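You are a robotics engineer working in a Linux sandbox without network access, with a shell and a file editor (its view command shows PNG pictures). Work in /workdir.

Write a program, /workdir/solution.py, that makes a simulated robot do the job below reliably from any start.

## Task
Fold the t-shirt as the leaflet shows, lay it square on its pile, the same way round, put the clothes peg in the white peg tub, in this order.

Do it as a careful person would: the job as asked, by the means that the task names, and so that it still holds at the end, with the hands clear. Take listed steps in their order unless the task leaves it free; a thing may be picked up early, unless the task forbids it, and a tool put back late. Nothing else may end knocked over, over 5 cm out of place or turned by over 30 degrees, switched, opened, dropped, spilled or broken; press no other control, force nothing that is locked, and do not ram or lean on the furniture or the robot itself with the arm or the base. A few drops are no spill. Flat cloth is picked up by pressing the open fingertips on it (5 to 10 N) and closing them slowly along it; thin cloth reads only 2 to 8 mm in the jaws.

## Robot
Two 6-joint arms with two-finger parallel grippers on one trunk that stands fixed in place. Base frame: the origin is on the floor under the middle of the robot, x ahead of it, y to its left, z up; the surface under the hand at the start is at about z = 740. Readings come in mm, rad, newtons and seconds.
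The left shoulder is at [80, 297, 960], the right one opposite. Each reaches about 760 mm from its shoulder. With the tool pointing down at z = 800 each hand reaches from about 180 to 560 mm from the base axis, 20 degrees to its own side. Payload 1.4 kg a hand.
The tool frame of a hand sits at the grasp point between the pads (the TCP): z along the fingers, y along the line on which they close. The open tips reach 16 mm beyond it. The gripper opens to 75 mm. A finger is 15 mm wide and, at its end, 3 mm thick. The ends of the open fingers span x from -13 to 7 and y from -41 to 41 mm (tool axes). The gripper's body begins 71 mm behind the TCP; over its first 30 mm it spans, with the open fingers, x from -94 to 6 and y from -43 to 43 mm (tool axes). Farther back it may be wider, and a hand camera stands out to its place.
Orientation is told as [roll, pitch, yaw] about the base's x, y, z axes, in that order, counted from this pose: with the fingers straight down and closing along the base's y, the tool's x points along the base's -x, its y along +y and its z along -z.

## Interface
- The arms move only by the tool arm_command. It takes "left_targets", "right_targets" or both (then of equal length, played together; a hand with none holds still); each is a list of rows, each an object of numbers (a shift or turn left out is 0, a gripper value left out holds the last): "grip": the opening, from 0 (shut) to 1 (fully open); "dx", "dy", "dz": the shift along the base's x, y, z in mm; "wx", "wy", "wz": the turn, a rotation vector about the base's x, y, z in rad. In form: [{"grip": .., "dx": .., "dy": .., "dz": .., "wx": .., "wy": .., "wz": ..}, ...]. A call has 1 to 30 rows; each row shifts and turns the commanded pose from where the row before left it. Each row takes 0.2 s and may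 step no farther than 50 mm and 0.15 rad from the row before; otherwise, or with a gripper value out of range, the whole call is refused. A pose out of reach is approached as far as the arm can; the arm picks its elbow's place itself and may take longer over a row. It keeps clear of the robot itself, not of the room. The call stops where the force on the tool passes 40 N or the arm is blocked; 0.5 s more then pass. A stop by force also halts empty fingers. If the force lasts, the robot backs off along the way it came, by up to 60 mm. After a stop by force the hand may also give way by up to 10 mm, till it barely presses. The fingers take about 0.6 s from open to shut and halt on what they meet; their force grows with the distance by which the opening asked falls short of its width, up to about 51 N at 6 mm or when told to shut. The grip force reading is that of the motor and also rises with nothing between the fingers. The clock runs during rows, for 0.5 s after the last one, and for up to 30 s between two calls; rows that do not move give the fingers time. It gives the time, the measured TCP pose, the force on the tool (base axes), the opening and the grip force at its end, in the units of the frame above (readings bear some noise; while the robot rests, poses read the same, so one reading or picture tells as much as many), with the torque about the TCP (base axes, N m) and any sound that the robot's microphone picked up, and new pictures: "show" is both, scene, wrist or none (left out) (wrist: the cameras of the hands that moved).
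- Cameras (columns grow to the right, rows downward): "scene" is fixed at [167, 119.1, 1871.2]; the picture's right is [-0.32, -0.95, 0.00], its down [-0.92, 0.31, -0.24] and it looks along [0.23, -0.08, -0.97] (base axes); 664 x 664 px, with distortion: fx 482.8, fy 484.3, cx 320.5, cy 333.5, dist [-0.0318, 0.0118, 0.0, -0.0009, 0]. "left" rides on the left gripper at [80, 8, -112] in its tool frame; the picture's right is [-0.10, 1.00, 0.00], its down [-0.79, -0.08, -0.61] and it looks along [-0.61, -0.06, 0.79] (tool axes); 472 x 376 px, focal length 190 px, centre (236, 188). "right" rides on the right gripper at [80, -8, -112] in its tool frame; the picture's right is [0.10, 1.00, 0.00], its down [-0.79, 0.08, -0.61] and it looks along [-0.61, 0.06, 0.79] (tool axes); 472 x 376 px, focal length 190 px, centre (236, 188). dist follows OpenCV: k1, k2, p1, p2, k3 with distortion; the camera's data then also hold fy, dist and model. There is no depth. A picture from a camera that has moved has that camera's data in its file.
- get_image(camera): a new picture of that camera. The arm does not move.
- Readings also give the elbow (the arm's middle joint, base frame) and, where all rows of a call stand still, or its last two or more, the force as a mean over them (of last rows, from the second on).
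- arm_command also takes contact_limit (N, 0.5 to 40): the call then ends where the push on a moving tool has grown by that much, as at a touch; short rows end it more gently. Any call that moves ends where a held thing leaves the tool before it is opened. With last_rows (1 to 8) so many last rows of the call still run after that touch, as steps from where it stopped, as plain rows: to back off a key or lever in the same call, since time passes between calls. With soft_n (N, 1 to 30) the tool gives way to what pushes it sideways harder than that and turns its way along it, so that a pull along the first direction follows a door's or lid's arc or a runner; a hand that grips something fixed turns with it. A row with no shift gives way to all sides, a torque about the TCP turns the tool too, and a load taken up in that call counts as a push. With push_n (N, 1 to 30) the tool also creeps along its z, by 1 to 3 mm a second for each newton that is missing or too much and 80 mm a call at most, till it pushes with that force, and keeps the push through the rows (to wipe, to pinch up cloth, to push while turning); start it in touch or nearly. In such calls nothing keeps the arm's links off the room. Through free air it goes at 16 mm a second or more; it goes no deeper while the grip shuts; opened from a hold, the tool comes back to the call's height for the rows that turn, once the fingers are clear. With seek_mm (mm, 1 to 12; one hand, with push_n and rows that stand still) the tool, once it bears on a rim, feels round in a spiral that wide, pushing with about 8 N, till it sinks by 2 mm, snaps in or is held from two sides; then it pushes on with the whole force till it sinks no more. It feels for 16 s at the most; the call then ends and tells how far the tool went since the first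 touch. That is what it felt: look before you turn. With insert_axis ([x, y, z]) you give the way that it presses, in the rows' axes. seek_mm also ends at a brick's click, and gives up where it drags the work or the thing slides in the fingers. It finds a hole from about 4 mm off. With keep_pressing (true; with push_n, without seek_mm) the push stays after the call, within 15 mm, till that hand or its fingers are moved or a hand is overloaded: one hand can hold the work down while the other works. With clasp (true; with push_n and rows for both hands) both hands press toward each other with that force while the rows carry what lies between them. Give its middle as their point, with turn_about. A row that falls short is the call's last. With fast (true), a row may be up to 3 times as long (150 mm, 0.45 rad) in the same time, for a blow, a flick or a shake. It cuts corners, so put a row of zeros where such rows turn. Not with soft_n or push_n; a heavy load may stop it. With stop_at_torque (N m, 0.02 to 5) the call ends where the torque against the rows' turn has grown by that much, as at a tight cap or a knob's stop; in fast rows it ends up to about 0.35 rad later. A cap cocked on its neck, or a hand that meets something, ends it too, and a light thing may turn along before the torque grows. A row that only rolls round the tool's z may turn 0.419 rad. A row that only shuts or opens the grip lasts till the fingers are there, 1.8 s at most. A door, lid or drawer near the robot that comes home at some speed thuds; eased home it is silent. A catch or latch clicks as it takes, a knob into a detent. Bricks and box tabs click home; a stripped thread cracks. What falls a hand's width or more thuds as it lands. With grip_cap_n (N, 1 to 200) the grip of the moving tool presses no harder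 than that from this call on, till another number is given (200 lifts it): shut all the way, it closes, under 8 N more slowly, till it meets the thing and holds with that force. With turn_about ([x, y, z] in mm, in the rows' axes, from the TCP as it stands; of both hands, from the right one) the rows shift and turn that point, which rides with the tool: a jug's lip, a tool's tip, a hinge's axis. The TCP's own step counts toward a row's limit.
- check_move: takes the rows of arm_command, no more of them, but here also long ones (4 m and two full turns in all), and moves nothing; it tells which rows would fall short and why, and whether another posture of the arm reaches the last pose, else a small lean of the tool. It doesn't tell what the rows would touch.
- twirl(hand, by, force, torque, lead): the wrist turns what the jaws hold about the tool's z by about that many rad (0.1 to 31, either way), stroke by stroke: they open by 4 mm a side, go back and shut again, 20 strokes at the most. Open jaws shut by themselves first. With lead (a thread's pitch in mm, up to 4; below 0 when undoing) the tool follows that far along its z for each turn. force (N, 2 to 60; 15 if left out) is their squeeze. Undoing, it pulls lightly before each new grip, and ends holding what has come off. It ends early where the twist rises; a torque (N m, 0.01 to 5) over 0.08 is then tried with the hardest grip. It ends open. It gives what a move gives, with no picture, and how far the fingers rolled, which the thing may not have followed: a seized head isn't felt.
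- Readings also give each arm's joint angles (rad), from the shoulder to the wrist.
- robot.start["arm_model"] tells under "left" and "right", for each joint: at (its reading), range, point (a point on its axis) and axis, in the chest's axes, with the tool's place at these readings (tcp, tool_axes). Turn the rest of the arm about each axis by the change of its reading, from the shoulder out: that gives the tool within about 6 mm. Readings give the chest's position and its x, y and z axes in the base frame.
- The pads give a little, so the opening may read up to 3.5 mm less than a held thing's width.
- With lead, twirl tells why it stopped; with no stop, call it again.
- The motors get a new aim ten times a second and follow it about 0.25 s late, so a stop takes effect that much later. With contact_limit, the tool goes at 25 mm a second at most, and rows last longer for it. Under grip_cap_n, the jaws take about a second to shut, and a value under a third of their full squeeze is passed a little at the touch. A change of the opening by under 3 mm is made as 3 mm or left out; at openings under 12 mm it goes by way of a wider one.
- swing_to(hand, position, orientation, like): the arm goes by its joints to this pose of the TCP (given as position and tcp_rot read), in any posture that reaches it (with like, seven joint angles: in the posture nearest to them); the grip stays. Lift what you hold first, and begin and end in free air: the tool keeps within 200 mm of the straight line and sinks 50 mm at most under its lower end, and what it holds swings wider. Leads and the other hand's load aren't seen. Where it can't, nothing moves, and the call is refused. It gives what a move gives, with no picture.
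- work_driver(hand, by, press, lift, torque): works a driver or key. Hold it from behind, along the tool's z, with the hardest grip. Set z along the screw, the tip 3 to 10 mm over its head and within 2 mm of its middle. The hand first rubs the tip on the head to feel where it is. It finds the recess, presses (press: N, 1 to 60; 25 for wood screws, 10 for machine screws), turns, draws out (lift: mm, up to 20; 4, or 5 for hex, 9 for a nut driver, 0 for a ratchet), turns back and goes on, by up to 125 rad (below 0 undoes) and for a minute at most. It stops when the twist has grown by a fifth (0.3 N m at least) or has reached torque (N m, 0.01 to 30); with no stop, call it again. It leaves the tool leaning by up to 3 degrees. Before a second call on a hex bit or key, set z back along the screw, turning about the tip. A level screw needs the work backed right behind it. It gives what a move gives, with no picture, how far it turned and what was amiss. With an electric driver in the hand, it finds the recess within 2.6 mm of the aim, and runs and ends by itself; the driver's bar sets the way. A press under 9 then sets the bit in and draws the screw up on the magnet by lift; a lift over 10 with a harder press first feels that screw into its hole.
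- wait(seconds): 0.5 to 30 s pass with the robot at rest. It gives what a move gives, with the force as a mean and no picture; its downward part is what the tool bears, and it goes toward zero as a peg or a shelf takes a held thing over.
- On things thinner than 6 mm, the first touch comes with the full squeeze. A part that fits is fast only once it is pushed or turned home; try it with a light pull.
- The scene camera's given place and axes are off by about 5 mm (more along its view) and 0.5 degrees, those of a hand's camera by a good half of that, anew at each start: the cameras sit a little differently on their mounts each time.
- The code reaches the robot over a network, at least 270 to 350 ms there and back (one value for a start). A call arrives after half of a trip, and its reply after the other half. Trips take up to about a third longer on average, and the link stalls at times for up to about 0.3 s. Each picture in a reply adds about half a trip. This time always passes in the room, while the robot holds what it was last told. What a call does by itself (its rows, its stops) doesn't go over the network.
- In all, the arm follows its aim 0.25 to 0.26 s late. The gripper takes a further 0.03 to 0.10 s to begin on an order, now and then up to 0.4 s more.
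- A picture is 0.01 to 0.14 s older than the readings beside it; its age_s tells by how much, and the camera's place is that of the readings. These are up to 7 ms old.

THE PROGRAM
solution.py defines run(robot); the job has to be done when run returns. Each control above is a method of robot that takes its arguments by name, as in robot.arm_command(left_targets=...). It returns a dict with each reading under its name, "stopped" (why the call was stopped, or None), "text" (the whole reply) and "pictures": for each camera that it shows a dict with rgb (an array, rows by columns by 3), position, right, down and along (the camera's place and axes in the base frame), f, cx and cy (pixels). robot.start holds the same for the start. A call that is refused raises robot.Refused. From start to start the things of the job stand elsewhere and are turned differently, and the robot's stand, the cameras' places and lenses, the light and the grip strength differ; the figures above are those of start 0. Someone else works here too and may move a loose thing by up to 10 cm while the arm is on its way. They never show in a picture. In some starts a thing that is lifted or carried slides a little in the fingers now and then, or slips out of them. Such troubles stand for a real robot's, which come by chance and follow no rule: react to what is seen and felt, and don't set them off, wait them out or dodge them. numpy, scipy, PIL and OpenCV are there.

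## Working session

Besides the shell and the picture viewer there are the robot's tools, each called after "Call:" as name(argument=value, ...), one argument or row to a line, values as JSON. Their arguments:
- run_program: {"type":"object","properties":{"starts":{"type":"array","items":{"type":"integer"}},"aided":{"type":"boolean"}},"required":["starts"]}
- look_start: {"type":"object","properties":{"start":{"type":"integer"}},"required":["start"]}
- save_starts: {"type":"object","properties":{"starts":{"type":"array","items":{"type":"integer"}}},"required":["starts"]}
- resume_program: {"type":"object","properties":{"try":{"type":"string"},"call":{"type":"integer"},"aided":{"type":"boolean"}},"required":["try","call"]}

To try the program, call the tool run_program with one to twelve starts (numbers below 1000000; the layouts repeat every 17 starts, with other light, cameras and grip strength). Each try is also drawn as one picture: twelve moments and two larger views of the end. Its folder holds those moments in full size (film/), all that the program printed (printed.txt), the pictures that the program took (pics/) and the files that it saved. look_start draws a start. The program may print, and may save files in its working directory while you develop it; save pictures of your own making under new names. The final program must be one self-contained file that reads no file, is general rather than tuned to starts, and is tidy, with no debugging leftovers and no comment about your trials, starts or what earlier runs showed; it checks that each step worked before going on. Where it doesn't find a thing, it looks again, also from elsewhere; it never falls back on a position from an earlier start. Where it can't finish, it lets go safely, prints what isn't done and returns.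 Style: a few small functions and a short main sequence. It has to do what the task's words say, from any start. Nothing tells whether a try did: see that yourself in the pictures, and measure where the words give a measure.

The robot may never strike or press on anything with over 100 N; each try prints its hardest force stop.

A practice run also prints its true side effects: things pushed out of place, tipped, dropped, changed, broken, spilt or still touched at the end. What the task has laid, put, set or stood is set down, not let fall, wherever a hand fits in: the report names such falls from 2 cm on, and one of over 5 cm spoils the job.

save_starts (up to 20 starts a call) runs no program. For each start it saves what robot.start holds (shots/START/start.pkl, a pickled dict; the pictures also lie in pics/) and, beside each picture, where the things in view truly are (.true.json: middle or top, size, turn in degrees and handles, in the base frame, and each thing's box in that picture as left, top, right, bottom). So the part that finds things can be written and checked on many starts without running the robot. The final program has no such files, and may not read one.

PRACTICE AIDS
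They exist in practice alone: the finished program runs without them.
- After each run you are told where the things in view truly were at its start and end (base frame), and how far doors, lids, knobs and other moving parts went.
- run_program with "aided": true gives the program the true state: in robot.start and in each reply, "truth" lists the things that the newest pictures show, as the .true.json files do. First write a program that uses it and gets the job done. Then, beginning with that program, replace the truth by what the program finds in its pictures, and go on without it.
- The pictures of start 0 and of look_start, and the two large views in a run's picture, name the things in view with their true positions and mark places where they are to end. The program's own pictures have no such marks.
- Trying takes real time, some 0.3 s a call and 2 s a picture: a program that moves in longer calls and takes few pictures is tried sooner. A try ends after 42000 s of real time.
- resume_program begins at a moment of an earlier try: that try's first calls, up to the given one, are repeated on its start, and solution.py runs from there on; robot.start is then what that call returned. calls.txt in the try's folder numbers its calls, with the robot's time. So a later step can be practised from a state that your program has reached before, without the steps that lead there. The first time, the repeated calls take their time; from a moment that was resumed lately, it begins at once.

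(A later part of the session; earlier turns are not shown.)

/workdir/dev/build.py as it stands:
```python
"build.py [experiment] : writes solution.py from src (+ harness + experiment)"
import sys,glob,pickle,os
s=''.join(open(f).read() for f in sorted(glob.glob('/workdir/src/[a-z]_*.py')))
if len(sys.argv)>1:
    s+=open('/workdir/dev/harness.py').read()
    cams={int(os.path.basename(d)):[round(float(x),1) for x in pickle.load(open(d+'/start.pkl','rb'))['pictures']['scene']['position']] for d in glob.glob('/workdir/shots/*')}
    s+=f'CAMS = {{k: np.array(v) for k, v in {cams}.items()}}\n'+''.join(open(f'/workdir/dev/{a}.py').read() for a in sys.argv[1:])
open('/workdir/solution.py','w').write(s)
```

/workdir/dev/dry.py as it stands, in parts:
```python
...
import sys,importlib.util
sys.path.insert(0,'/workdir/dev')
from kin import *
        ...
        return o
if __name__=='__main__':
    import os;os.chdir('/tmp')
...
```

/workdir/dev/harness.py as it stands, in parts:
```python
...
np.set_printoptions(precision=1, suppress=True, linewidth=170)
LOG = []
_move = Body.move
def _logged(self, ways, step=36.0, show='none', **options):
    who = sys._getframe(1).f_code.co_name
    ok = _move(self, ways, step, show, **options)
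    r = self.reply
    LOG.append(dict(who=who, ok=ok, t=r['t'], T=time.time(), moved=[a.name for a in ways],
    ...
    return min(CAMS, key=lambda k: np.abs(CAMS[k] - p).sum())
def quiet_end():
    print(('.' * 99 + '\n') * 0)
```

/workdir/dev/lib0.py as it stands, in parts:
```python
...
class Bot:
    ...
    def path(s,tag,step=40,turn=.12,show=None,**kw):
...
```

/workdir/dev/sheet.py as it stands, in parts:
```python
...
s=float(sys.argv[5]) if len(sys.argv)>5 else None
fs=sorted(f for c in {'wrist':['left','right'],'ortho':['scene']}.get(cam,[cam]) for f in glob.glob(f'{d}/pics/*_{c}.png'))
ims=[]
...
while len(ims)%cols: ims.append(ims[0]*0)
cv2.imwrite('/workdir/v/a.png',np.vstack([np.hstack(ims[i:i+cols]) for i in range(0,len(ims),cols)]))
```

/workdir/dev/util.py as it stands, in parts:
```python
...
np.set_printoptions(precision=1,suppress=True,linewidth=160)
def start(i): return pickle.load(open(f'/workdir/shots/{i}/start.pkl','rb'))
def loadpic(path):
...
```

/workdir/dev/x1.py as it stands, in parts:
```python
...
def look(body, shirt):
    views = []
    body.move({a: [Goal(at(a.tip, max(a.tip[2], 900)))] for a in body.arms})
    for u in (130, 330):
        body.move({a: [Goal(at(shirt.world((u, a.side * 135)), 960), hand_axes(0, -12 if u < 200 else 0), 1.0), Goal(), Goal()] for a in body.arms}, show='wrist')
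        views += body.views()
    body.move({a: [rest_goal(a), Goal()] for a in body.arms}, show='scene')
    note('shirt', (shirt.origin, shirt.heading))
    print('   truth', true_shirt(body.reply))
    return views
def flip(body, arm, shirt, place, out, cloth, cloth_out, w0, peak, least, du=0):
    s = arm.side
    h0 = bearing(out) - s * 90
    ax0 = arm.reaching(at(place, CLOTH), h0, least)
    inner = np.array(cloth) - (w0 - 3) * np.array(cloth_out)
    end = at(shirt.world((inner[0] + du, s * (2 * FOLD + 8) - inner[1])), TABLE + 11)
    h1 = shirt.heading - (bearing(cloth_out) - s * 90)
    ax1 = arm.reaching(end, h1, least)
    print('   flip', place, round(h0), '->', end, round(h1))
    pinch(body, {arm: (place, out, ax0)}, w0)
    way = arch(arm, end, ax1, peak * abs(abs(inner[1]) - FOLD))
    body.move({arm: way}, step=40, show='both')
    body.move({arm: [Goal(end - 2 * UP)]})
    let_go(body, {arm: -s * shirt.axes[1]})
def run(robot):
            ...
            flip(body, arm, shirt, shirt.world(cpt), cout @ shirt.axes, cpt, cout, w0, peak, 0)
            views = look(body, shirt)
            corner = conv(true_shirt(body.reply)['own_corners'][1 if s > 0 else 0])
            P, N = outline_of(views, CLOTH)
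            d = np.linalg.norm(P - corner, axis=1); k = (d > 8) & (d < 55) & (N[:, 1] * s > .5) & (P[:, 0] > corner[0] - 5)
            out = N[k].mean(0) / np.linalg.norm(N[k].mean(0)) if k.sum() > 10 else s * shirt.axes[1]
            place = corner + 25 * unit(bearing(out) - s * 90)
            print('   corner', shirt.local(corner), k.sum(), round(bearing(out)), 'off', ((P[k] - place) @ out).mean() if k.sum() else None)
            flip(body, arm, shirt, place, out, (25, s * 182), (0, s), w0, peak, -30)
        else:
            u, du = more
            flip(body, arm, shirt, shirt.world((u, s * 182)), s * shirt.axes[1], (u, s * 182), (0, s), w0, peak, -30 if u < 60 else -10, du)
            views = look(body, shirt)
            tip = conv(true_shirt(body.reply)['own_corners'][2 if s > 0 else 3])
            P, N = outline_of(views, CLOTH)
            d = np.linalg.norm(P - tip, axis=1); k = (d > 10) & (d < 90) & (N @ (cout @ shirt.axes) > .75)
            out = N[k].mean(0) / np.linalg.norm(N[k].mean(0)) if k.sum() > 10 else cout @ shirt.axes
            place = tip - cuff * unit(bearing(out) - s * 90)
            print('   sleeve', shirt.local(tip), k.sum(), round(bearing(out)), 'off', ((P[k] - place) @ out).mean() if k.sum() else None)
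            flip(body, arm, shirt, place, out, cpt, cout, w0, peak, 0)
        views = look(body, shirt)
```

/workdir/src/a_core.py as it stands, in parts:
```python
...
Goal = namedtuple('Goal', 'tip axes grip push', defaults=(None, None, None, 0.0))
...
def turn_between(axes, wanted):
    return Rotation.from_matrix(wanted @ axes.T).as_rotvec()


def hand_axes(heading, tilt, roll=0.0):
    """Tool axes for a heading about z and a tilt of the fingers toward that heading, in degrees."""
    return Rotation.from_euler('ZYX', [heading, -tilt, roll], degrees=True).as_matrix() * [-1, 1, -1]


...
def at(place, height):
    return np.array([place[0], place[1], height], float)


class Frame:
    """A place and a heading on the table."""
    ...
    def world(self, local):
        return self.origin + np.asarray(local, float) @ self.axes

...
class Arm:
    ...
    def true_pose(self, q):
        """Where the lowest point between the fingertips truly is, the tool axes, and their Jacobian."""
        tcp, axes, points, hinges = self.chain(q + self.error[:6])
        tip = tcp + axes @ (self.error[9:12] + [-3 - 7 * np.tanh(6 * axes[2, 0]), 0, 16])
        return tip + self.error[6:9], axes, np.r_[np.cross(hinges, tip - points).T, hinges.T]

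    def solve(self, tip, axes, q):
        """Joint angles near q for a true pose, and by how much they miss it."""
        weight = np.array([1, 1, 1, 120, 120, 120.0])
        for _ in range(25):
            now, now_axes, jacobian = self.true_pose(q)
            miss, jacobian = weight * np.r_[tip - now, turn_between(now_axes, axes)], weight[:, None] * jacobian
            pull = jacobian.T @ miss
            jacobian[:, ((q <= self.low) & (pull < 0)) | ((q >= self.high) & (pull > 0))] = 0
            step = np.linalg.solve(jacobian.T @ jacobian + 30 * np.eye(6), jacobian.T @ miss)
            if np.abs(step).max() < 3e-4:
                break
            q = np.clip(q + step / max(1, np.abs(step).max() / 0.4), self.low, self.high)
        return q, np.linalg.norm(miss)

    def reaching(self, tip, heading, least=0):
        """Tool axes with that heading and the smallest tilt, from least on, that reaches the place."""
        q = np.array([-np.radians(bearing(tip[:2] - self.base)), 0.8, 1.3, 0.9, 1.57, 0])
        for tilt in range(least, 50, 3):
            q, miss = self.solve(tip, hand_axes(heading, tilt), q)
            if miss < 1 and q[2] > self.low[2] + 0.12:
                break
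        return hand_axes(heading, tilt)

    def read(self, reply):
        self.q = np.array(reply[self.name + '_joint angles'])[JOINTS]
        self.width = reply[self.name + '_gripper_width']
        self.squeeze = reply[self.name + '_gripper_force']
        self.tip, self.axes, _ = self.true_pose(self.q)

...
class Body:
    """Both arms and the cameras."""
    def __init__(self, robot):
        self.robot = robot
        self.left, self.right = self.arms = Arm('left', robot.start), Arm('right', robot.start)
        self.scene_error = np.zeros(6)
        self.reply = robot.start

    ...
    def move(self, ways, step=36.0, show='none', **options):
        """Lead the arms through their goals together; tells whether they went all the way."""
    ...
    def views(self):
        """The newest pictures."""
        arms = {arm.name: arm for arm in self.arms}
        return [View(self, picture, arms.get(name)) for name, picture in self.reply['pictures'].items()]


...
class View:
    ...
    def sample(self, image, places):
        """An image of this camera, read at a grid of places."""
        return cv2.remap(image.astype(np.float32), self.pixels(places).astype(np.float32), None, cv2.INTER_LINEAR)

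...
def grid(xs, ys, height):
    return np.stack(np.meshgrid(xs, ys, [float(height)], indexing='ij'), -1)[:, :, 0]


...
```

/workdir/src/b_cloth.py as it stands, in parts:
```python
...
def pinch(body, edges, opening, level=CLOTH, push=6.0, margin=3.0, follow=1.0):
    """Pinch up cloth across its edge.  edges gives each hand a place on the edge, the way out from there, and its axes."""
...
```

```bash
cd /workdir; python3 - <<'E'
import re
p='src/a_core.py';s=open(p).read()
old=s[s.index("        weight = np.array([1, 1, 1, 120"):s.index("        return q, np.linalg.norm(miss)")]
new='''        weight = np.array([1, 1, 1, 60, 60, 60.0])
        for _ in range(25):
            now, now_axes, jacobian = self.true_pose(q)
            miss, jacobian = weight * np.r_[tip - now, turn_between(now_axes, axes)], weight[:, None] * jacobian
            for _ in range(3):
                step = np.linalg.solve(jacobian.T @ jacobian + 30 * np.eye(6), jacobian.T @ miss)
                jacobian[:, ((q <= self.low) & (step < 0)) | ((q >= self.high) & (step > 0))] = 0
            if np.abs(step).max() < 3e-4:
                break
            q = np.clip(q + step / max(1, np.abs(step).max() / 0.4), self.low, self.high)
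'''
s=s.replace(old,new).replace("if miss < 1 and q[2]","if miss < 0.5 and q[2]")
open(p,'w').write(s)
p='dev/x1.py';s=open(p).read()
s=s.replace("for u in (130, 330):","for u in (130, 300):").replace("a.side * 135)), 960), hand_axes(0, -12 if u < 200 else 0)","a.side * 135)), 950), hand_axes(0, -12 if u < 200 else 0)")
s=s.replace("    pinch(body, {arm: (place","    body.move({arm: [Goal(at((max(place[0], 320), place[1]), 920), arm.reaching(at(place, 920), h0, 0))]})\n    pinch(body, {arm: (place")
open(p,'w').write(s)
E
python3 dev/build.py x1 && python3 dev/dry.py 1 3 7 9 | awk '/miss/{s=$0; sub(/.*miss \[/,"",s); sub(/\].*/,"",s); n=split(s,a," "); if ($2!="pinch" && a[1]^2+a[2]^2+a[3]^2>36) print; next} !/truth/{print}' | cut -c1-150
```

```text
== start 1
variant 1 ('S', 24, 35, 0.5)
shirt [172.7 -69.2] -0.004565127843822757 [601, 692, 734, 688, 686, 866, 861, 475, 472, 570, 566, 536, 537]
   flip [519.  193.3] 32 -> [530.1 -97.8 751. ] -32
   corner [ -0. 182.] 37 90 off -0.011187735008120153
   flip [197.7 113. ] 0 -> [197.7 -14.2 751. ] 0
refit [172.6 -69.3] 0.03560884022855467 0.7085533262935586
   flip [ 519.1 -331.5] -32 -> [530.1 -40.4 751. ] 32
   corner [  -0.1 -181.9] 36 -90 off 0.029436742467504398
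   flip [ 197.7 -251.3] 0 -> [ 197.7 -124.3  751. ] 0
== time 136.8
== start 3
variant 3 ('S', 32, 55, 0.65)
shirt [222.7  82.7] 0.025453416272014917 [646, 747, 713, 681, 687, 865, 869, 475, 495, 547, 567, 534, 534]
   flip [551.9 334.7] 32 -> [567.4  71.6 751. ] -32
 66 hover     t=23.8 T=51511 l tip [550.5 323.2 795.6] miss [-8.2 -0.5  3.6] F [0, 0, 0] w 32.00000000000001 0 
 76 look      t=46.2 T=51512 r tip [514.  -56.3 947.9] miss [-8.7 -4.1 -2.1] F [0, 0, 0] w 75.0 0 
   corner [ -0. 182.] 38 90 off 0.029717005264272404
   flip [247.6 264.9] 0 -> [247.6 145.7 751. ] 0
 89 look      t=77.1 T=51513 r tip [514.  -56.3 947.9] miss [-8.7 -4.1 -2.1] F [0, 0, 0] w 75.0 0 
refit [222.6  82.6] 0.05440528613704336 0.6863780359028511
   flip [ 552.2 -168.9] -32 -> [567.3  94.2 751. ] 32
102 look      t=109.8 T=51515 r tip [514.  -56.2 947.9] miss [-8.7 -4.1 -2.1] F [0, 0, 0] w 75.0 0 
   corner [  -0.  -181.9] 41 -90 off 0.21543538161717452
   flip [247.7 -99.3] 0 -> [247.6  19.6 751. ] 0
115 look      t=140.5 T=51516 r tip [514.  -56.2 947.9] miss [-8.7 -4.1 -2.1] F [0, 0, 0] w 75.0 0 
== time 145.40000000000003
== start 7
variant 7 ('H', 24, 35, 0.65, 25, 36)
shirt [ 173.1 -118.6] -0.0018327353307430777 [636, 675, 717, 698, 698, 869, 867, 477, 477, 577, 561, 537, 536]
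   flip [198.1  63.4] 0 -> [234.1 -63.6 751. ] 0
   sleeve [387. 275.] 64 121 off 9.826900941743
   flip [530.1 138.3] 31 -> [ 530.5 -147.3  751. ] -32
refit [ 173.1 -118.8] 0.03476337460755679 0.6990496304118268
   flip [ 198.2 -300.8] 0 -> [ 234.1 -173.7  751. ] 0
   sleeve [ 386.9 -275.1] 59 -122 off 10.763573920756844
   flip [ 530.4 -375.1] -32 -> [530.5 -89.9 751. ] 32
== time 144.4
== start 9
variant 9 ('H', 24, 35, 0.65, 80, 10)
shirt [172.6 -69.1] -0.0003803598025341454 [673, 494, 773, 686, 695, 870, 868, 475, 474, 569, 561, 537, 534]
   flip [252.6 112.9] 0 -> [262.6 -14.1 751. ] 0
   sleeve [387. 275.] 61 122 off 10.791430678071196
   flip [529.9 187.3] 32 -> [530.  -97.8 751. ] -32
refit [172.5 -69.2] 0.04094228045660965 0.7001055966209081
   flip [ 252.6 -251.2] 0 -> [ 262.5 -124.2  751. ] 0
   sleeve [ 386.9 -275.1] 60 -122 off 10.510315604467792
   flip [ 529.8 -325.6] -32 -> [529.9 -40.3 751. ] 32
== time 137.0
```

```bash
cd /workdir; python3 - <<'E'
p='dev/x1.py';s=open(p).read()
s=s.replace("            flip(body, arm, shirt, place, out, (25","            if k.sum() > 10: place = place + out * np.clip(((P[k] - place) @ out).mean(), -12, 12)\n            flip(body, arm, shirt, place, out, (25")
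s=s.replace("            flip(body, arm, shirt, place, out, cpt,","            if k.sum() > 10: place = place + out * np.clip(((P[k] - place) @ out).mean(), -22, 22)\n            flip(body, arm, shirt, place, out, cpt,")
s=s.replace("place = tip - cuff * unit","place = tip - (cuff + 6) * unit")
open(p,'w').write(s)
p='dev/harness.py';s=open(p).read()
s=s.replace("LOG = []\n","""LOG = []
_print = print
def print(*a):
    if 'DRY' in sys.argv[0].upper(): _print(*a); return
    with open('log.txt', 'a') as f: _print(*a, file=f)
""").replace("def quiet_end():\n    print(('.' * 99 + '\\n') * 0)\n","")
open(p,'w').write(s)
E
python3 dev/build.py x1 && python3 dev/dry.py 6 | tail -2
```

```text
   truth {'name': 'blue club t-shirt', 'centre': [434.0, 80.0, 742.0], 'corners': [[561.0, 355.0, 743.0], [174.0, 262.0, 743.0], [174.0, -102.0, 742.0], [561.0, -195.0, 743.0]], 'top_z': 747.0, 'own_corners': [[174.0, -102.0, 742.0], [174.0, 262.0, 743.0], [561.0, 355.0, 743.0], [561.0, -195.0, 743.0]], 'lies_open': 1.0, 'neck': [658.0, 80.0, 742.0], 'box': [206, 234, 462, 476]}
== time 137.20000000000002
```

Call:
run_program(
  starts=[0,1,2,3,5,6,7,8,9,10,11,12],
  aided=true,
)

```text
start 0: the program ran to its end; ended at 155 s after 60 calls; force stops 0; side effects: none; picture: runs/005_start0/film.png
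truly, at the start (base frame, mm): blue club t-shirt middle [434.0, 30.0, 742.0], its own corners (two of the hem, then the upper outer ends) [[174.0, -152.0, 742.0], [174.0, 212.0, 743.0], [561.0, 305.0, 743.0], [561.0, -245.0, 743.0]], the middle of its top edge [658.0, 30.0, 742.0], 100% lying open; clothes peg middle [428.0, -221.0, 748.0], turned 5.0 degrees; folded blue t-shirt middle [339.0, 411.0, 771.0], turned -88.0 degrees; folded blue t-shirt middle [350.0, 405.0, 750.0], turned -90.0 degrees; field tray middle [315.0, -397.0, 755.0], turned -90.0 degrees; peg tub middle [584.0, 408.0, 756.0], turned -105.0 degrees; landing cloth middle [547.0, -381.0, 769.0], its own corners [[525.0, -363.0, 767.0], [570.0, -483.0, 745.0], [479.0, -280.0, 766.0], [564.0, -322.0, 740.0]], 16% lying open; leaflet middle [758.0, 354.0, 873.0], turned -90.0 degrees
truly, at the end (base frame, mm): blue club t-shirt middle [444.0, 32.0, 746.0], its own corners (two of the hem, then the upper outer ends) [[231.0, -146.0, 742.0], [187.0, 82.0, 757.0], [556.0, -11.0, 752.0], [567.0, 68.0, 767.0]], the middle of its top edge [663.0, 50.0, 742.0], 61% lying open; clothes peg middle [428.0, -221.0, 748.0], turned 5.0 degrees; white peg tub top [584.0, 408.0, 744.0], turned -105.0 degrees; folded blue t-shirt middle [339.0, 411.0, 771.0], turned -88.0 degrees; folded blue t-shirt middle [350.0, 405.0, 750.0], turned -90.0 degrees; field tray middle [315.0, -397.0, 755.0], turned -90.0 degrees; landing cloth middle [549.0, -380.0, 768.0], its own corners [[526.0, -362.0, 767.0], [570.0, -483.0, 745.0], [485.0, -272.0, 765.0], [563.0, -322.0, 740.0]], 16% lying open; peg tub middle [584.0, 408.0, 756.0], turned -105.0 degrees

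start 1: the program ran to its end; ended at 150 s after 60 calls; force stops 2, the hardest at 40 N; side effects: none; picture: runs/005_start1/film.png
truly, at the start (base frame, mm): blue club t-shirt middle [434.0, -70.0, 742.0], its own corners (two of the hem, then the upper outer ends) [[174.0, -252.0, 742.0], [174.0, 112.0, 743.0], [561.0, 205.0, 743.0], [561.0, -345.0, 743.0]], the middle of its top edge [658.0, -70.0, 742.0], 100% lying open; clothes peg middle [291.0, -291.0, 748.0], turned 9.0 degrees; white peg tub top [597.0, 289.0, 744.0], turned -90.0 degrees; folded blue t-shirt middle [363.0, 326.0, 771.0], turned -76.0 degrees; folded blue t-shirt middle [377.0, 328.0, 750.0], turned -79.0 degrees; field tray middle [315.0, -497.0, 755.0], turned -90.0 degrees
truly, at the end (base frame, mm): blue club t-shirt middle [424.0, -74.0, 746.0], its own corners (two of the hem, then the upper outer ends) [[168.0, -191.0, 752.0], [183.0, -13.0, 747.0], [535.0, -98.0, 754.0], [523.0, -47.0, 764.0]], the middle of its top edge [646.0, -58.0, 742.0], 59% lying open; clothes peg middle [291.0, -291.0, 748.0], turned 9.0 degrees; white peg tub top [597.0, 289.0, 744.0], turned -90.0 degrees; field tray middle [315.0, -497.0, 755.0], turned -90.0 degrees; folded blue t-shirt middle [363.0, 326.0, 771.0], turned -76.0 degrees; folded blue t-shirt middle [377.0, 328.0, 750.0], turned -79.0 degrees; landing cloth middle [548.0, -480.0, 769.0], its own corners [[526.0, -463.0, 767.0], [570.0, -583.0, 745.0], [484.0, -373.0, 763.0], [563.0, -422.0, 740.0]], 15% lying open

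start 2: the program ran to its end; ended at 146 s after 58 calls; force stops 0; side effects: none; picture: runs/005_start2/film.png
truly, at the start (base frame, mm): blue club t-shirt middle [434.0, -20.0, 742.0], its own corners (two of the hem, then the upper outer ends) [[174.0, -202.0, 742.0], [174.0, 162.0, 743.0], [561.0, 255.0, 743.0], [561.0, -295.0, 743.0]], the middle of its top edge [658.0, -20.0, 742.0], 100% lying open; clothes peg middle [386.0, -232.0, 748.0], turned 17.0 degrees; white peg tub top [566.0, 408.0, 744.0], turned -66.0 degrees; field tray middle [315.0, -447.0, 755.0], turned -90.0 degrees; landing cloth middle [547.0, -431.0, 769.0], its own corners [[525.0, -413.0, 767.0], [570.0, -533.0, 745.0], [479.0, -330.0, 766.0], [564.0, -372.0, 740.0]], 16% lying open; folded blue t-shirt middle [323.0, 381.0, 771.0], turned -100.0 degrees; folded blue t-shirt middle [331.0, 365.0, 750.0], turned -102.0 degrees; peg tub middle [566.0, 408.0, 756.0], turned -66.0 degrees; leaflet middle [756.0, 326.0, 873.0], turned -88.0 degrees
truly, at the end (base frame, mm): blue club t-shirt middle [430.0, -17.0, 747.0], its own corners (two of the hem, then the upper outer ends) [[181.0, -127.0, 748.0], [168.0, 53.0, 748.0], [522.0, -8.0, 754.0], [548.0, 26.0, 775.0]], the middle of its top edge [653.0, -10.0, 742.0], 59% lying open; clothes peg middle [386.0, -232.0, 748.0], turned 17.0 degrees; white peg tub top [566.0, 408.0, 744.0], turned -66.0 degrees; field tray middle [315.0, -447.0, 755.0], turned -90.0 degrees; folded blue t-shirt middle [323.0, 381.0, 771.0], turned -100.0 degrees; folded blue t-shirt middle [331.0, 365.0, 750.0], turned -102.0 degrees; landing cloth middle [549.0, -430.0, 769.0], its own corners [[526.0, -413.0, 767.0],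 [570.0, -533.0, 745.0], [485.0, -323.0, 765.0], [563.0, -372.0, 740.0]], 16% lying open; peg tub middle [566.0, 408.0, 756.0], turned -66.0 degrees

start 3: the program ran to its end; ended at 156 s after 61 calls; force stops 0; side effects: none; picture: runs/005_start3/film.png
truly, at the start (base frame, mm): blue club t-shirt middle [484.0, 80.0, 742.0], its own corners (two of the hem, then the upper outer ends) [[224.0, -102.0, 742.0], [224.0, 262.0, 743.0], [611.0, 355.0, 743.0], [611.0, -195.0, 743.0]], the middle of its top edge [708.0, 80.0, 742.0], 100% lying open; clothes peg middle [397.0, -182.0, 748.0], turned -24.0 degrees; white peg tub top [632.0, 454.0, 744.0], turned -82.0 degrees; folded blue t-shirt middle [375.0, 496.0, 771.0], turned -92.0 degrees; field tray middle [365.0, -347.0, 755.0], turned -90.0 degrees; folded blue t-shirt middle [384.0, 486.0, 750.0], turned -95.0 degrees; landing cloth middle [597.0, -331.0, 769.0], its own corners [[575.0, -313.0, 767.0], [620.0, -433.0, 745.0], [529.0, -230.0, 766.0], [614.0, -272.0, 740.0]], 16% lying open; peg tub middle [632.0, 454.0, 756.0], turned -82.0 degrees
truly, at the end (base frame, mm): blue club t-shirt middle [489.0, 82.0, 747.0], its own corners (two of the hem, then the upper outer ends) [[246.0, 28.0, 759.0], [231.0, 148.0, 761.0], [582.0, 106.0, 770.0], [621.0, 117.0, 770.0]], the middle of its top edge [709.0, 93.0, 742.0], 56% lying open; clothes peg middle [397.0, -182.0, 748.0], turned -24.0 degrees; white peg tub top [632.0, 454.0, 744.0], turned -82.0 degrees; folded blue t-shirt middle [375.0, 496.0, 771.0], turned -92.0 degrees; folded blue t-shirt middle [384.0, 486.0, 750.0], turned -95.0 degrees; field tray middle [365.0, -347.0, 755.0], turned -90.0 degrees

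start 5: the program ran to its end; ended at 151 s after 61 calls; force stops 0; side effects: lp cloth was pushed out of place; picture: runs/005_start5/film.png
truly, at the start (base frame, mm): blue club t-shirt middle [434.0, 30.0, 742.0], its own corners (two of the hem, then the upper outer ends) [[174.0, -152.0, 742.0], [174.0, 212.0, 743.0], [561.0, 305.0, 743.0], [561.0, -245.0, 743.0]], the middle of its top edge [658.0, 30.0, 742.0], 100% lying open; clothes peg middle [405.0, -200.0, 748.0], turned -17.0 degrees; white peg tub top [559.0, 431.0, 744.0], turned -118.0 degrees; folded blue t-shirt middle [316.0, 416.0, 771.0], turned -93.0 degrees; folded blue t-shirt middle [325.0, 405.0, 750.0], turned -95.0 degrees; peg tub middle [559.0, 431.0, 756.0], turned -118.0 degrees; field tray middle [315.0, -397.0, 755.0], turned -90.0 degrees
truly, at the end (base frame, mm): blue club t-shirt middle [442.0, 6.0, 745.0], its own corners (two of the hem, then the upper outer ends) [[204.0, -175.0, 742.0], [190.0, 58.0, 762.0], [557.0, 8.0, 759.0], [601.0, -138.0, 758.0]], the middle of its top edge [659.0, 64.0, 742.0], 76% lying open; clothes peg middle [405.0, -200.0, 748.0], turned -17.0 degrees; white peg tub top [559.0, 431.0, 744.0], turned -118.0 degrees; folded blue t-shirt middle [316.0, 416.0, 771.0], turned -93.0 degrees; field tray middle [315.0, -397.0, 755.0], turned -90.0 degrees; folded blue t-shirt middle [325.0, 405.0, 750.0], turned -95.0 degrees; peg tub middle [559.0, 431.0, 756.0], turned -118.0 degrees

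start 6: the program ran to its end; ended at 158 s after 61 calls; force stops 0; side effects: none; picture: runs/005_start6/film.png
truly, at the start (base frame, mm): blue club t-shirt middle [434.0, 80.0, 742.0], its own corners (two of the hem, then the upper outer ends) [[174.0, -102.0, 742.0], [174.0, 262.0, 743.0], [561.0, 355.0, 743.0], [561.0, -195.0, 743.0]], the middle of its top edge [658.0, 80.0, 742.0], 100% lying open; clothes peg middle [346.0, -184.0, 748.0], turned 1.0 degrees; white peg tub top [533.0, 503.0, 744.0], turned -107.0 degrees; folded blue t-shirt middle [309.0, 500.0, 771.0], turned -88.0 degrees; folded blue t-shirt middle [319.0, 494.0, 750.0], turned -90.0 degrees; field tray middle [315.0, -347.0, 755.0], turned -90.0 degrees; peg tub middle [533.0, 503.0, 756.0], turned -107.0 degrees; landing cloth middle [547.0, -331.0, 769.0], its own corners [[525.0, -313.0, 767.0], [570.0, -433.0, 745.0], [479.0, -230.0, 766.0], [564.0, -272.0, 740.0]], 16% lying open
truly, at the end (base frame, mm): blue club t-shirt middle [437.0, 82.0, 747.0], its own corners (two of the hem, then the upper outer ends) [[194.0, -41.0, 749.0], [190.0, 101.0, 756.0], [544.0, 49.0, 754.0], [553.0, 113.0, 767.0]], the middle of its top edge [655.0, 98.0, 742.0], 56% lying open; clothes peg middle [346.0, -184.0, 748.0], turned 1.0 degrees; white peg tub top [533.0, 503.0, 744.0], turned -107.0 degrees; folded blue t-shirt middle [309.0, 500.0, 771.0], turned -88.0 degrees; folded blue t-shirt middle [319.0, 494.0, 750.0], turned -90.0 degrees; field tray middle [315.0, -347.0, 755.0], turned -90.0 degrees; peg tub middle [533.0, 503.0, 756.0], turned -107.0 degrees; landing cloth middle [548.0, -330.0, 769.0], its own corners [[525.0, -313.0, 767.0], [570.0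, -433.0, 745.0], [485.0, -222.0, 767.0], [563.0, -272.0, 740.0]], 16% lying open

start 7: the program ran to its end; ended at 152 s after 62 calls; force stops 0; side effects: none; picture: runs/005_start7/film.png
truly, at the start (base frame, mm): blue club t-shirt middle [434.0, -120.0, 742.0], its own corners (two of the hem, then the upper outer ends) [[174.0, -302.0, 742.0], [174.0, 62.0, 743.0], [561.0, 155.0, 743.0], [561.0, -395.0, 743.0]], the middle of its top edge [658.0, -120.0, 742.0], 100% lying open; clothes peg middle [346.0, -375.0, 748.0], turned -15.0 degrees; white peg tub top [602.0, 287.0, 744.0], turned -93.0 degrees; folded blue t-shirt middle [374.0, 308.0, 771.0], turned -89.0 degrees; folded blue t-shirt middle [383.0, 301.0, 750.0], turned -91.0 degrees; field tray middle [315.0, -547.0, 755.0], turned -90.0 degrees; landing cloth middle [547.0, -531.0, 769.0], its own corners [[525.0, -513.0, 767.0], [570.0, -633.0, 745.0], [479.0, -430.0, 766.0], [564.0, -472.0, 740.0]], 16% lying open
truly, at the end (base frame, mm): blue club t-shirt middle [443.0, -124.0, 748.0], its own corners (two of the hem, then the upper outer ends) [[238.0, -134.0, 759.0], [197.0, -18.0, 747.0], [556.0, -108.0, 759.0], [562.0, -92.0, 769.0]], the middle of its top edge [661.0, -137.0, 742.0], 53% lying open; clothes peg middle [346.0, -375.0, 748.0], turned -15.0 degrees; white peg tub top [602.0, 287.0, 744.0], turned -93.0 degrees; field tray middle [315.0, -547.0, 755.0], turned -90.0 degrees; folded blue t-shirt middle [374.0, 308.0, 771.0], turned -89.0 degrees; folded blue t-shirt middle [383.0, 301.0, 750.0], turned -91.0 degrees; landing cloth middle [548.0, -530.0, 769.0], its own corners [[526.0, -512.0, 767.0], [570.0, -633.0, 745.0], [484.0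, -422.0, 763.0], [563.0, -472.0, 740.0]], 16% lying open

start 8: the program ran to its end; ended at 147 s after 60 calls; force stops 0; side effects: none; picture: runs/005_start8/film.png
truly, at the start (base frame, mm): blue club t-shirt middle [434.0, -70.0, 742.0], its own corners (two of the hem, then the upper outer ends) [[174.0, -252.0, 742.0], [174.0, 112.0, 743.0], [561.0, 205.0, 743.0], [561.0, -345.0, 743.0]], the middle of its top edge [658.0, -70.0, 742.0], 100% lying open; clothes peg middle [333.0, -308.0, 748.0], turned 8.0 degrees; white peg tub top [597.0, 306.0, 744.0], turned -83.0 degrees; folded blue t-shirt middle [383.0, 349.0, 771.0], turned -88.0 degrees; folded blue t-shirt middle [392.0, 342.0, 750.0], turned -91.0 degrees; field tray middle [315.0, -497.0, 755.0], turned -90.0 degrees; landing cloth middle [547.0, -481.0, 769.0], its own corners [[525.0, -463.0, 767.0], [570.0, -583.0, 745.0], [479.0, -380.0, 766.0], [564.0, -422.0, 740.0]], 16% lying open; peg tub middle [597.0, 306.0, 756.0], turned -83.0 degrees
truly, at the end (base frame, mm): blue club t-shirt middle [438.0, -78.0, 745.0], its own corners (two of the hem, then the upper outer ends) [[190.0, -253.0, 742.0], [213.0, 108.0, 743.0], [525.0, -18.0, 747.0], [571.0, -316.0, 743.0]], the middle of its top edge [651.0, -38.0, 742.0], 84% lying open; clothes peg middle [333.0, -308.0, 748.0], turned 8.0 degrees; white peg tub top [597.0, 306.0, 744.0], turned -83.0 degrees; field tray middle [315.0, -497.0, 755.0], turned -90.0 degrees; folded blue t-shirt middle [383.0, 349.0, 771.0], turned -88.0 degrees; folded blue t-shirt middle [392.0, 342.0, 750.0], turned -91.0 degrees; landing cloth middle [548.0, -480.0, 769.0], its own corners [[526.0, -463.0, 767.0], [570.0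, -583.0, 745.0], [484.0, -373.0, 763.0], [564.0, -422.0, 740.0]], 15% lying open

start 9: the program ran to its end; ended at 151 s after 61 calls; force stops 0; side effects: none; picture: runs/005_start9/film.png
truly, at the start (base frame, mm): blue club t-shirt middle [434.0, -70.0, 742.0], its own corners (two of the hem, then the upper outer ends) [[174.0, -252.0, 742.0], [174.0, 112.0, 743.0], [561.0, 205.0, 743.0], [561.0, -345.0, 743.0]], the middle of its top edge [658.0, -70.0, 742.0], 100% lying open; clothes peg middle [323.0, -333.0, 748.0], turned -2.0 degrees; white peg tub top [588.0, 283.0, 744.0], turned -96.0 degrees; folded blue t-shirt middle [369.0, 339.0, 771.0], turned -84.0 degrees; folded blue t-shirt middle [383.0, 336.0, 750.0], turned -87.0 degrees; peg tub middle [588.0, 283.0, 756.0], turned -96.0 degrees; field tray middle [315.0, -497.0, 755.0], turned -90.0 degrees
truly, at the end (base frame, mm): blue club t-shirt middle [431.0, -69.0, 748.0], its own corners (two of the hem, then the upper outer ends) [[175.0, -151.0, 748.0], [189.0, -56.0, 755.0], [560.0, -74.0, 751.0], [565.0, -24.0, 763.0]], the middle of its top edge [652.0, -71.0, 742.0], 53% lying open; clothes peg middle [323.0, -333.0, 748.0], turned -2.0 degrees; white peg tub top [588.0, 283.0, 744.0], turned -96.0 degrees; field tray middle [315.0, -497.0, 755.0], turned -90.0 degrees; folded blue t-shirt middle [369.0, 339.0, 771.0], turned -84.0 degrees; folded blue t-shirt middle [383.0, 336.0, 750.0], turned -87.0 degrees; landing cloth middle [548.0, -480.0, 769.0], its own corners [[525.0, -463.0, 767.0], [570.0, -583.0, 745.0], [483.0, -375.0, 764.0], [564.0, -422.0, 740.0]], 15% lying open

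start 10: the program ran to its end; ended at 146 s after 59 calls; force stops 0; side effects: none; picture: runs/005_start10/film.png
truly, at the start (base frame, mm): blue club t-shirt middle [434.0, 30.0, 742.0], its own corners (two of the hem, then the upper outer ends) [[174.0, -152.0, 742.0], [174.0, 212.0, 743.0], [561.0, 305.0, 743.0], [561.0, -245.0, 743.0]], the middle of its top edge [658.0, 30.0, 742.0], 100% lying open; clothes peg middle [322.0, -224.0, 748.0], turned 3.0 degrees; white peg tub top [562.0, 449.0, 744.0], turned -59.0 degrees; folded blue t-shirt middle [319.0, 402.0, 771.0], turned -86.0 degrees; folded blue t-shirt middle [333.0, 398.0, 750.0], turned -88.0 degrees; field tray middle [315.0, -397.0, 755.0], turned -90.0 degrees; landing cloth middle [547.0, -381.0, 769.0], its own corners [[525.0, -363.0, 767.0], [570.0, -483.0, 745.0], [479.0, -280.0, 766.0], [564.0, -322.0, 740.0]], 16% lying open; peg tub middle [562.0, 449.0, 756.0], turned -59.0 degrees
truly, at the end (base frame, mm): blue club t-shirt middle [433.0, 34.0, 747.0], its own corners (two of the hem, then the upper outer ends) [[176.0, -56.0, 747.0], [210.0, 164.0, 752.0], [540.0, 34.0, 759.0], [558.0, 72.0, 773.0]], the middle of its top edge [651.0, 32.0, 742.0], 58% lying open; clothes peg middle [322.0, -224.0, 748.0], turned 3.0 degrees; white peg tub top [562.0, 449.0, 744.0], turned -59.0 degrees; folded blue t-shirt middle [319.0, 402.0, 771.0], turned -86.0 degrees; field tray middle [315.0, -397.0, 755.0], turned -90.0 degrees; folded blue t-shirt middle [333.0, 398.0, 750.0], turned -88.0 degrees; landing cloth middle [550.0, -380.0, 768.0], its own corners [[526.0, -362.0, 766.0], [570.0, -483.0, 745.0], [486.0, -271.0, 766.0], [563.0, -322.0, 740.0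]], 16% lying open; peg tub middle [562.0, 449.0, 756.0], turned -59.0 degrees

start 11: the program ran to its end; ended at 148 s after 59 calls; force stops 0; side effects: none; picture: runs/005_start11/film.png
truly, at the start (base frame, mm): blue club t-shirt middle [434.0, -20.0, 742.0], its own corners (two of the hem, then the upper outer ends) [[174.0, -202.0, 742.0], [174.0, 162.0, 743.0], [561.0, 255.0, 743.0], [561.0, -295.0, 743.0]], the middle of its top edge [658.0, -20.0, 742.0], 100% lying open; clothes peg middle [399.0, -231.0, 748.0], turned -13.0 degrees; white peg tub top [587.0, 365.0, 744.0], turned -90.0 degrees; folded blue t-shirt middle [378.0, 400.0, 771.0], turned -88.0 degrees; folded blue t-shirt middle [388.0, 393.0, 750.0], turned -91.0 degrees; field tray middle [315.0, -447.0, 755.0], turned -90.0 degrees; landing cloth middle [547.0, -431.0, 769.0], its own corners [[525.0, -413.0, 767.0], [570.0, -533.0, 745.0], [479.0, -330.0, 766.0], [564.0, -372.0, 740.0]], 16% lying open; peg tub middle [587.0, 365.0, 756.0], turned -90.0 degrees
truly, at the end (base frame, mm): blue club t-shirt middle [433.0, -20.0, 748.0], its own corners (two of the hem, then the upper outer ends) [[184.0, -57.0, 759.0], [185.0, 35.0, 751.0], [550.0, -46.0, 761.0], [555.0, 11.0, 776.0]], the middle of its top edge [652.0, -23.0, 742.0], 54% lying open; clothes peg middle [399.0, -231.0, 748.0], turned -13.0 degrees; white peg tub top [587.0, 365.0, 744.0], turned -90.0 degrees; folded blue t-shirt middle [378.0, 400.0, 771.0], turned -88.0 degrees; field tray middle [315.0, -447.0, 755.0], turned -90.0 degrees; folded blue t-shirt middle [388.0, 393.0, 750.0], turned -91.0 degrees; landing cloth middle [548.0, -431.0, 769.0], its own corners [[525.0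, -413.0, 767.0], [570.0, -533.0, 745.0], [481.0, -327.0, 766.0], [564.0, -372.0, 740.0]], 15% lying open; peg tub middle [587.0, 365.0, 756.0], turned -90.0 degrees

start 12: the program ran to its end; ended at 157 s after 61 calls; force stops 0; side effects: none; picture: runs/005_start12/film.png
truly, at the start (base frame, mm): blue club t-shirt middle [434.0, -120.0, 742.0], its own corners (two of the hem, then the upper outer ends) [[174.0, -302.0, 742.0], [174.0, 62.0, 743.0], [561.0, 155.0, 743.0], [561.0, -395.0, 743.0]], the middle of its top edge [658.0, -120.0, 742.0], 100% lying open; clothes peg middle [305.0, -345.0, 748.0], turned 8.0 degrees; white peg tub top [605.0, 261.0, 744.0], turned -87.0 degrees; folded blue t-shirt middle [360.0, 295.0, 771.0], turned -82.0 degrees; folded blue t-shirt middle [373.0, 295.0, 750.0], turned -84.0 degrees; field tray middle [315.0, -547.0, 755.0], turned -90.0 degrees; landing cloth middle [547.0, -531.0, 769.0], its own corners [[525.0, -513.0, 767.0], [570.0, -633.0, 745.0], [479.0, -430.0, 766.0], [564.0, -472.0, 740.0]], 16% lying open
truly, at the end (base frame, mm): blue club t-shirt middle [425.0, -119.0, 747.0], its own corners (two of the hem, then the upper outer ends) [[177.0, -151.0, 756.0], [177.0, -71.0, 753.0], [555.0, -170.0, 750.0], [558.0, -85.0, 752.0]], the middle of its top edge [645.0, -124.0, 742.0], 53% lying open; clothes peg middle [305.0, -345.0, 748.0], turned 8.0 degrees; white peg tub top [605.0, 261.0, 744.0], turned -87.0 degrees; field tray middle [315.0, -547.0, 755.0], turned -90.0 degrees; folded blue t-shirt middle [360.0, 295.0, 771.0], turned -82.0 degrees; folded blue t-shirt middle [373.0, 295.0, 750.0], turned -84.0 degrees; landing cloth middle [547.0, -531.0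, 769.0], its own corners [[525.0, -513.0, 767.0], [570.0, -633.0, 745.0], [479.0, -430.0, 766.0], [564.0, -472.0, 740.0]], 16% lying open
```

```bash
cd /workdir/dev; cat > ov.py <<'E'
"ov.py RUN step cols scale [starts]: top-down scene views in the shirt frame, for each start of a round; step = index among scene pictures of parked arms"
import sys,glob,pickle,cv2,numpy as np
sys.path.insert(0,'/workdir/src');sys.path.insert(0,'/workdir/dev')
from a_core import *
import util
class Rb:pass
def load(d):
    L=pickle.load(open(d+'/log.pkl','rb'));files={c:sorted(glob.glob(f'{d}/pics/*_{c}.png')) for c in('scene','left','right')}
    for c in files:
        need=sum(c in e['pics'] for e in L);k=len(files[c])-need
        for e in L:
            if c in e['pics']: e['pics'][c]['file']=files[c][k];k+=1
    return L
def body_at(d,e,last=None):
    i=int(d.split('start')[-1]);r=Rb();r.start=util.start(i if glob.glob(f'/workdir/shots/{i}') else i%17);b=Body(r);last=last or e
    for a in b.arms:a.error=last['arms'][a.name]['error'];a.read(e['rep'])
    b.scene_error=last['scene_error']
    b.reply=dict(e['rep'],pictures={c:dict(p,rgb=cv2.imread(p['file'])[:,:,::-1]) for c,p in e['pics'].items()})
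    return b
def top(view,fr,us,vs,s,z=746,raw=None):
    g=grid(np.arange(us[1],us[0],-1/s),np.arange(vs[1],vs[0],-1/s),z);g[...,:2]=fr.world(g[...,:2])
    im=view.sample(view.rgb if raw is None else raw,g)[:,:,::-1]
    return np.clip((np.clip(im,0,255)/255)**.8*290,0,255).astype('u1').copy()
def sheet(ims,cols):
    while len(ims)%cols: ims.append(ims[0]*0)
    cv2.imwrite('/workdir/v/a.png',np.vstack([np.hstack(ims[i:i+cols]) for i in range(0,len(ims),cols)]))
def dirs(run,starts=None):
    ds=sorted(glob.glob(f'/workdir/runs/{run}*start*'),key=lambda d:(d.split('/')[-1][:3],int(d.split('start')[-1])))
    return [d for d in ds if starts is None or int(d.split('start')[-1]) in starts]
if __name__=='__main__':
    run,steps,cols,s=sys.argv[1],[int(x) for x in sys.argv[2].split(',')],int(sys.argv[3]),float(sys.argv[4]);ims=[]
    vs=eval(sys.argv[6]) if len(sys.argv)>6 else (-220,220)
    for d in dirs(run,eval(sys.argv[5]) if len(sys.argv)>5 else None):
        L=load(d);E=[e for e in L if 'shirt' in e.get('notes',{})];fr=Frame(*E[0]['notes']['shirt'])
        for k in steps:
            e=E[min(k,len(E)-1)];b=body_at(d,e);v=[v for v in b.views() if v.arm is None][0]
            im=top(v,fr,(-30,520),vs,s,raw=b.reply['pictures']['scene']['rgb'])
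            for y in(-104,104):
                for u in range(0,500,20):cv2.circle(im,(int((vs[1]-y)*s),int((520-u)*s)),1,(0,0,255),-1)
            cv2.putText(im,d.split('start')[-1]+':'+str(k),(3,18),0,.6,(0,0,255),2);ims.append(im)
    sheet(ims,cols)
E
python3 ov.py 005 4 6 0.66 None "(-200,200)"; grep -h '!!' ../runs/005_start*/log.txt | cut -c1-200 | sort | uniq -c | sort -rn | head -20
```

```text
      1     !! stopped in row 7 (right hand): the held thing left the tool; the commanded pose is now the measured one
      1     !! stopped in row 5 (right hand): the force on the tool passed its limit at 40 N (the readings are from after the stop); the commanded pose is now the measured one
      1     !! right hand out of reach, approached as far as the arm can: row 8 (row 8: the arm would meet the robot's body; short by 3.0 mm and 0.0 rad)
      1     !! right hand out of reach, approached as far as the arm can: row 6 (row 6: the arm would meet the robot's body; short by 7.0 mm and 0.017 rad)
      1     !! right hand out of reach, approached as far as the arm can: row 4 (row 4: the arm would meet the robot's body; short by 27.0 mm and 0.0 rad)
      1     !! right hand out of reach, approached as far as the arm can: row 2 (row 2: the arm would meet the robot's body; short by 29.0 mm and 0.0 rad)
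      1     !! right hand out of reach, approached as far as the arm can: row 2 (row 2: the arm can't take that pose from this posture; short by 10.0 mm and 0.0 rad) | stopped in row 3 (right hand): the force
      1     !! right hand out of reach, approached as far as the arm can: row 1 (row 1: the arm would meet the robot's body; short by 9.0 mm and 0.0 rad)
      1     !! right hand out of reach, approached as far as the arm can: row 1 (row 1: the arm would meet the robot's body; short by 36.0 mm and 0.07 rad)
      1     !! right hand out of reach, approached as far as the arm can: row 1 (row 1: the arm would meet the robot's body; short by 3.0 mm and 0.0 rad)
      1     !! right hand out of reach, approached as far as the arm can: row 1 (row 1: the arm would meet the robot's body; short by 10.0 mm and 0.017 rad)
      1     !! left hand out of reach, approached as far as the arm can: row 6 (row 6: the arm can't take that pose from this posture; short by 12.0 mm and 0.035 rad)
```

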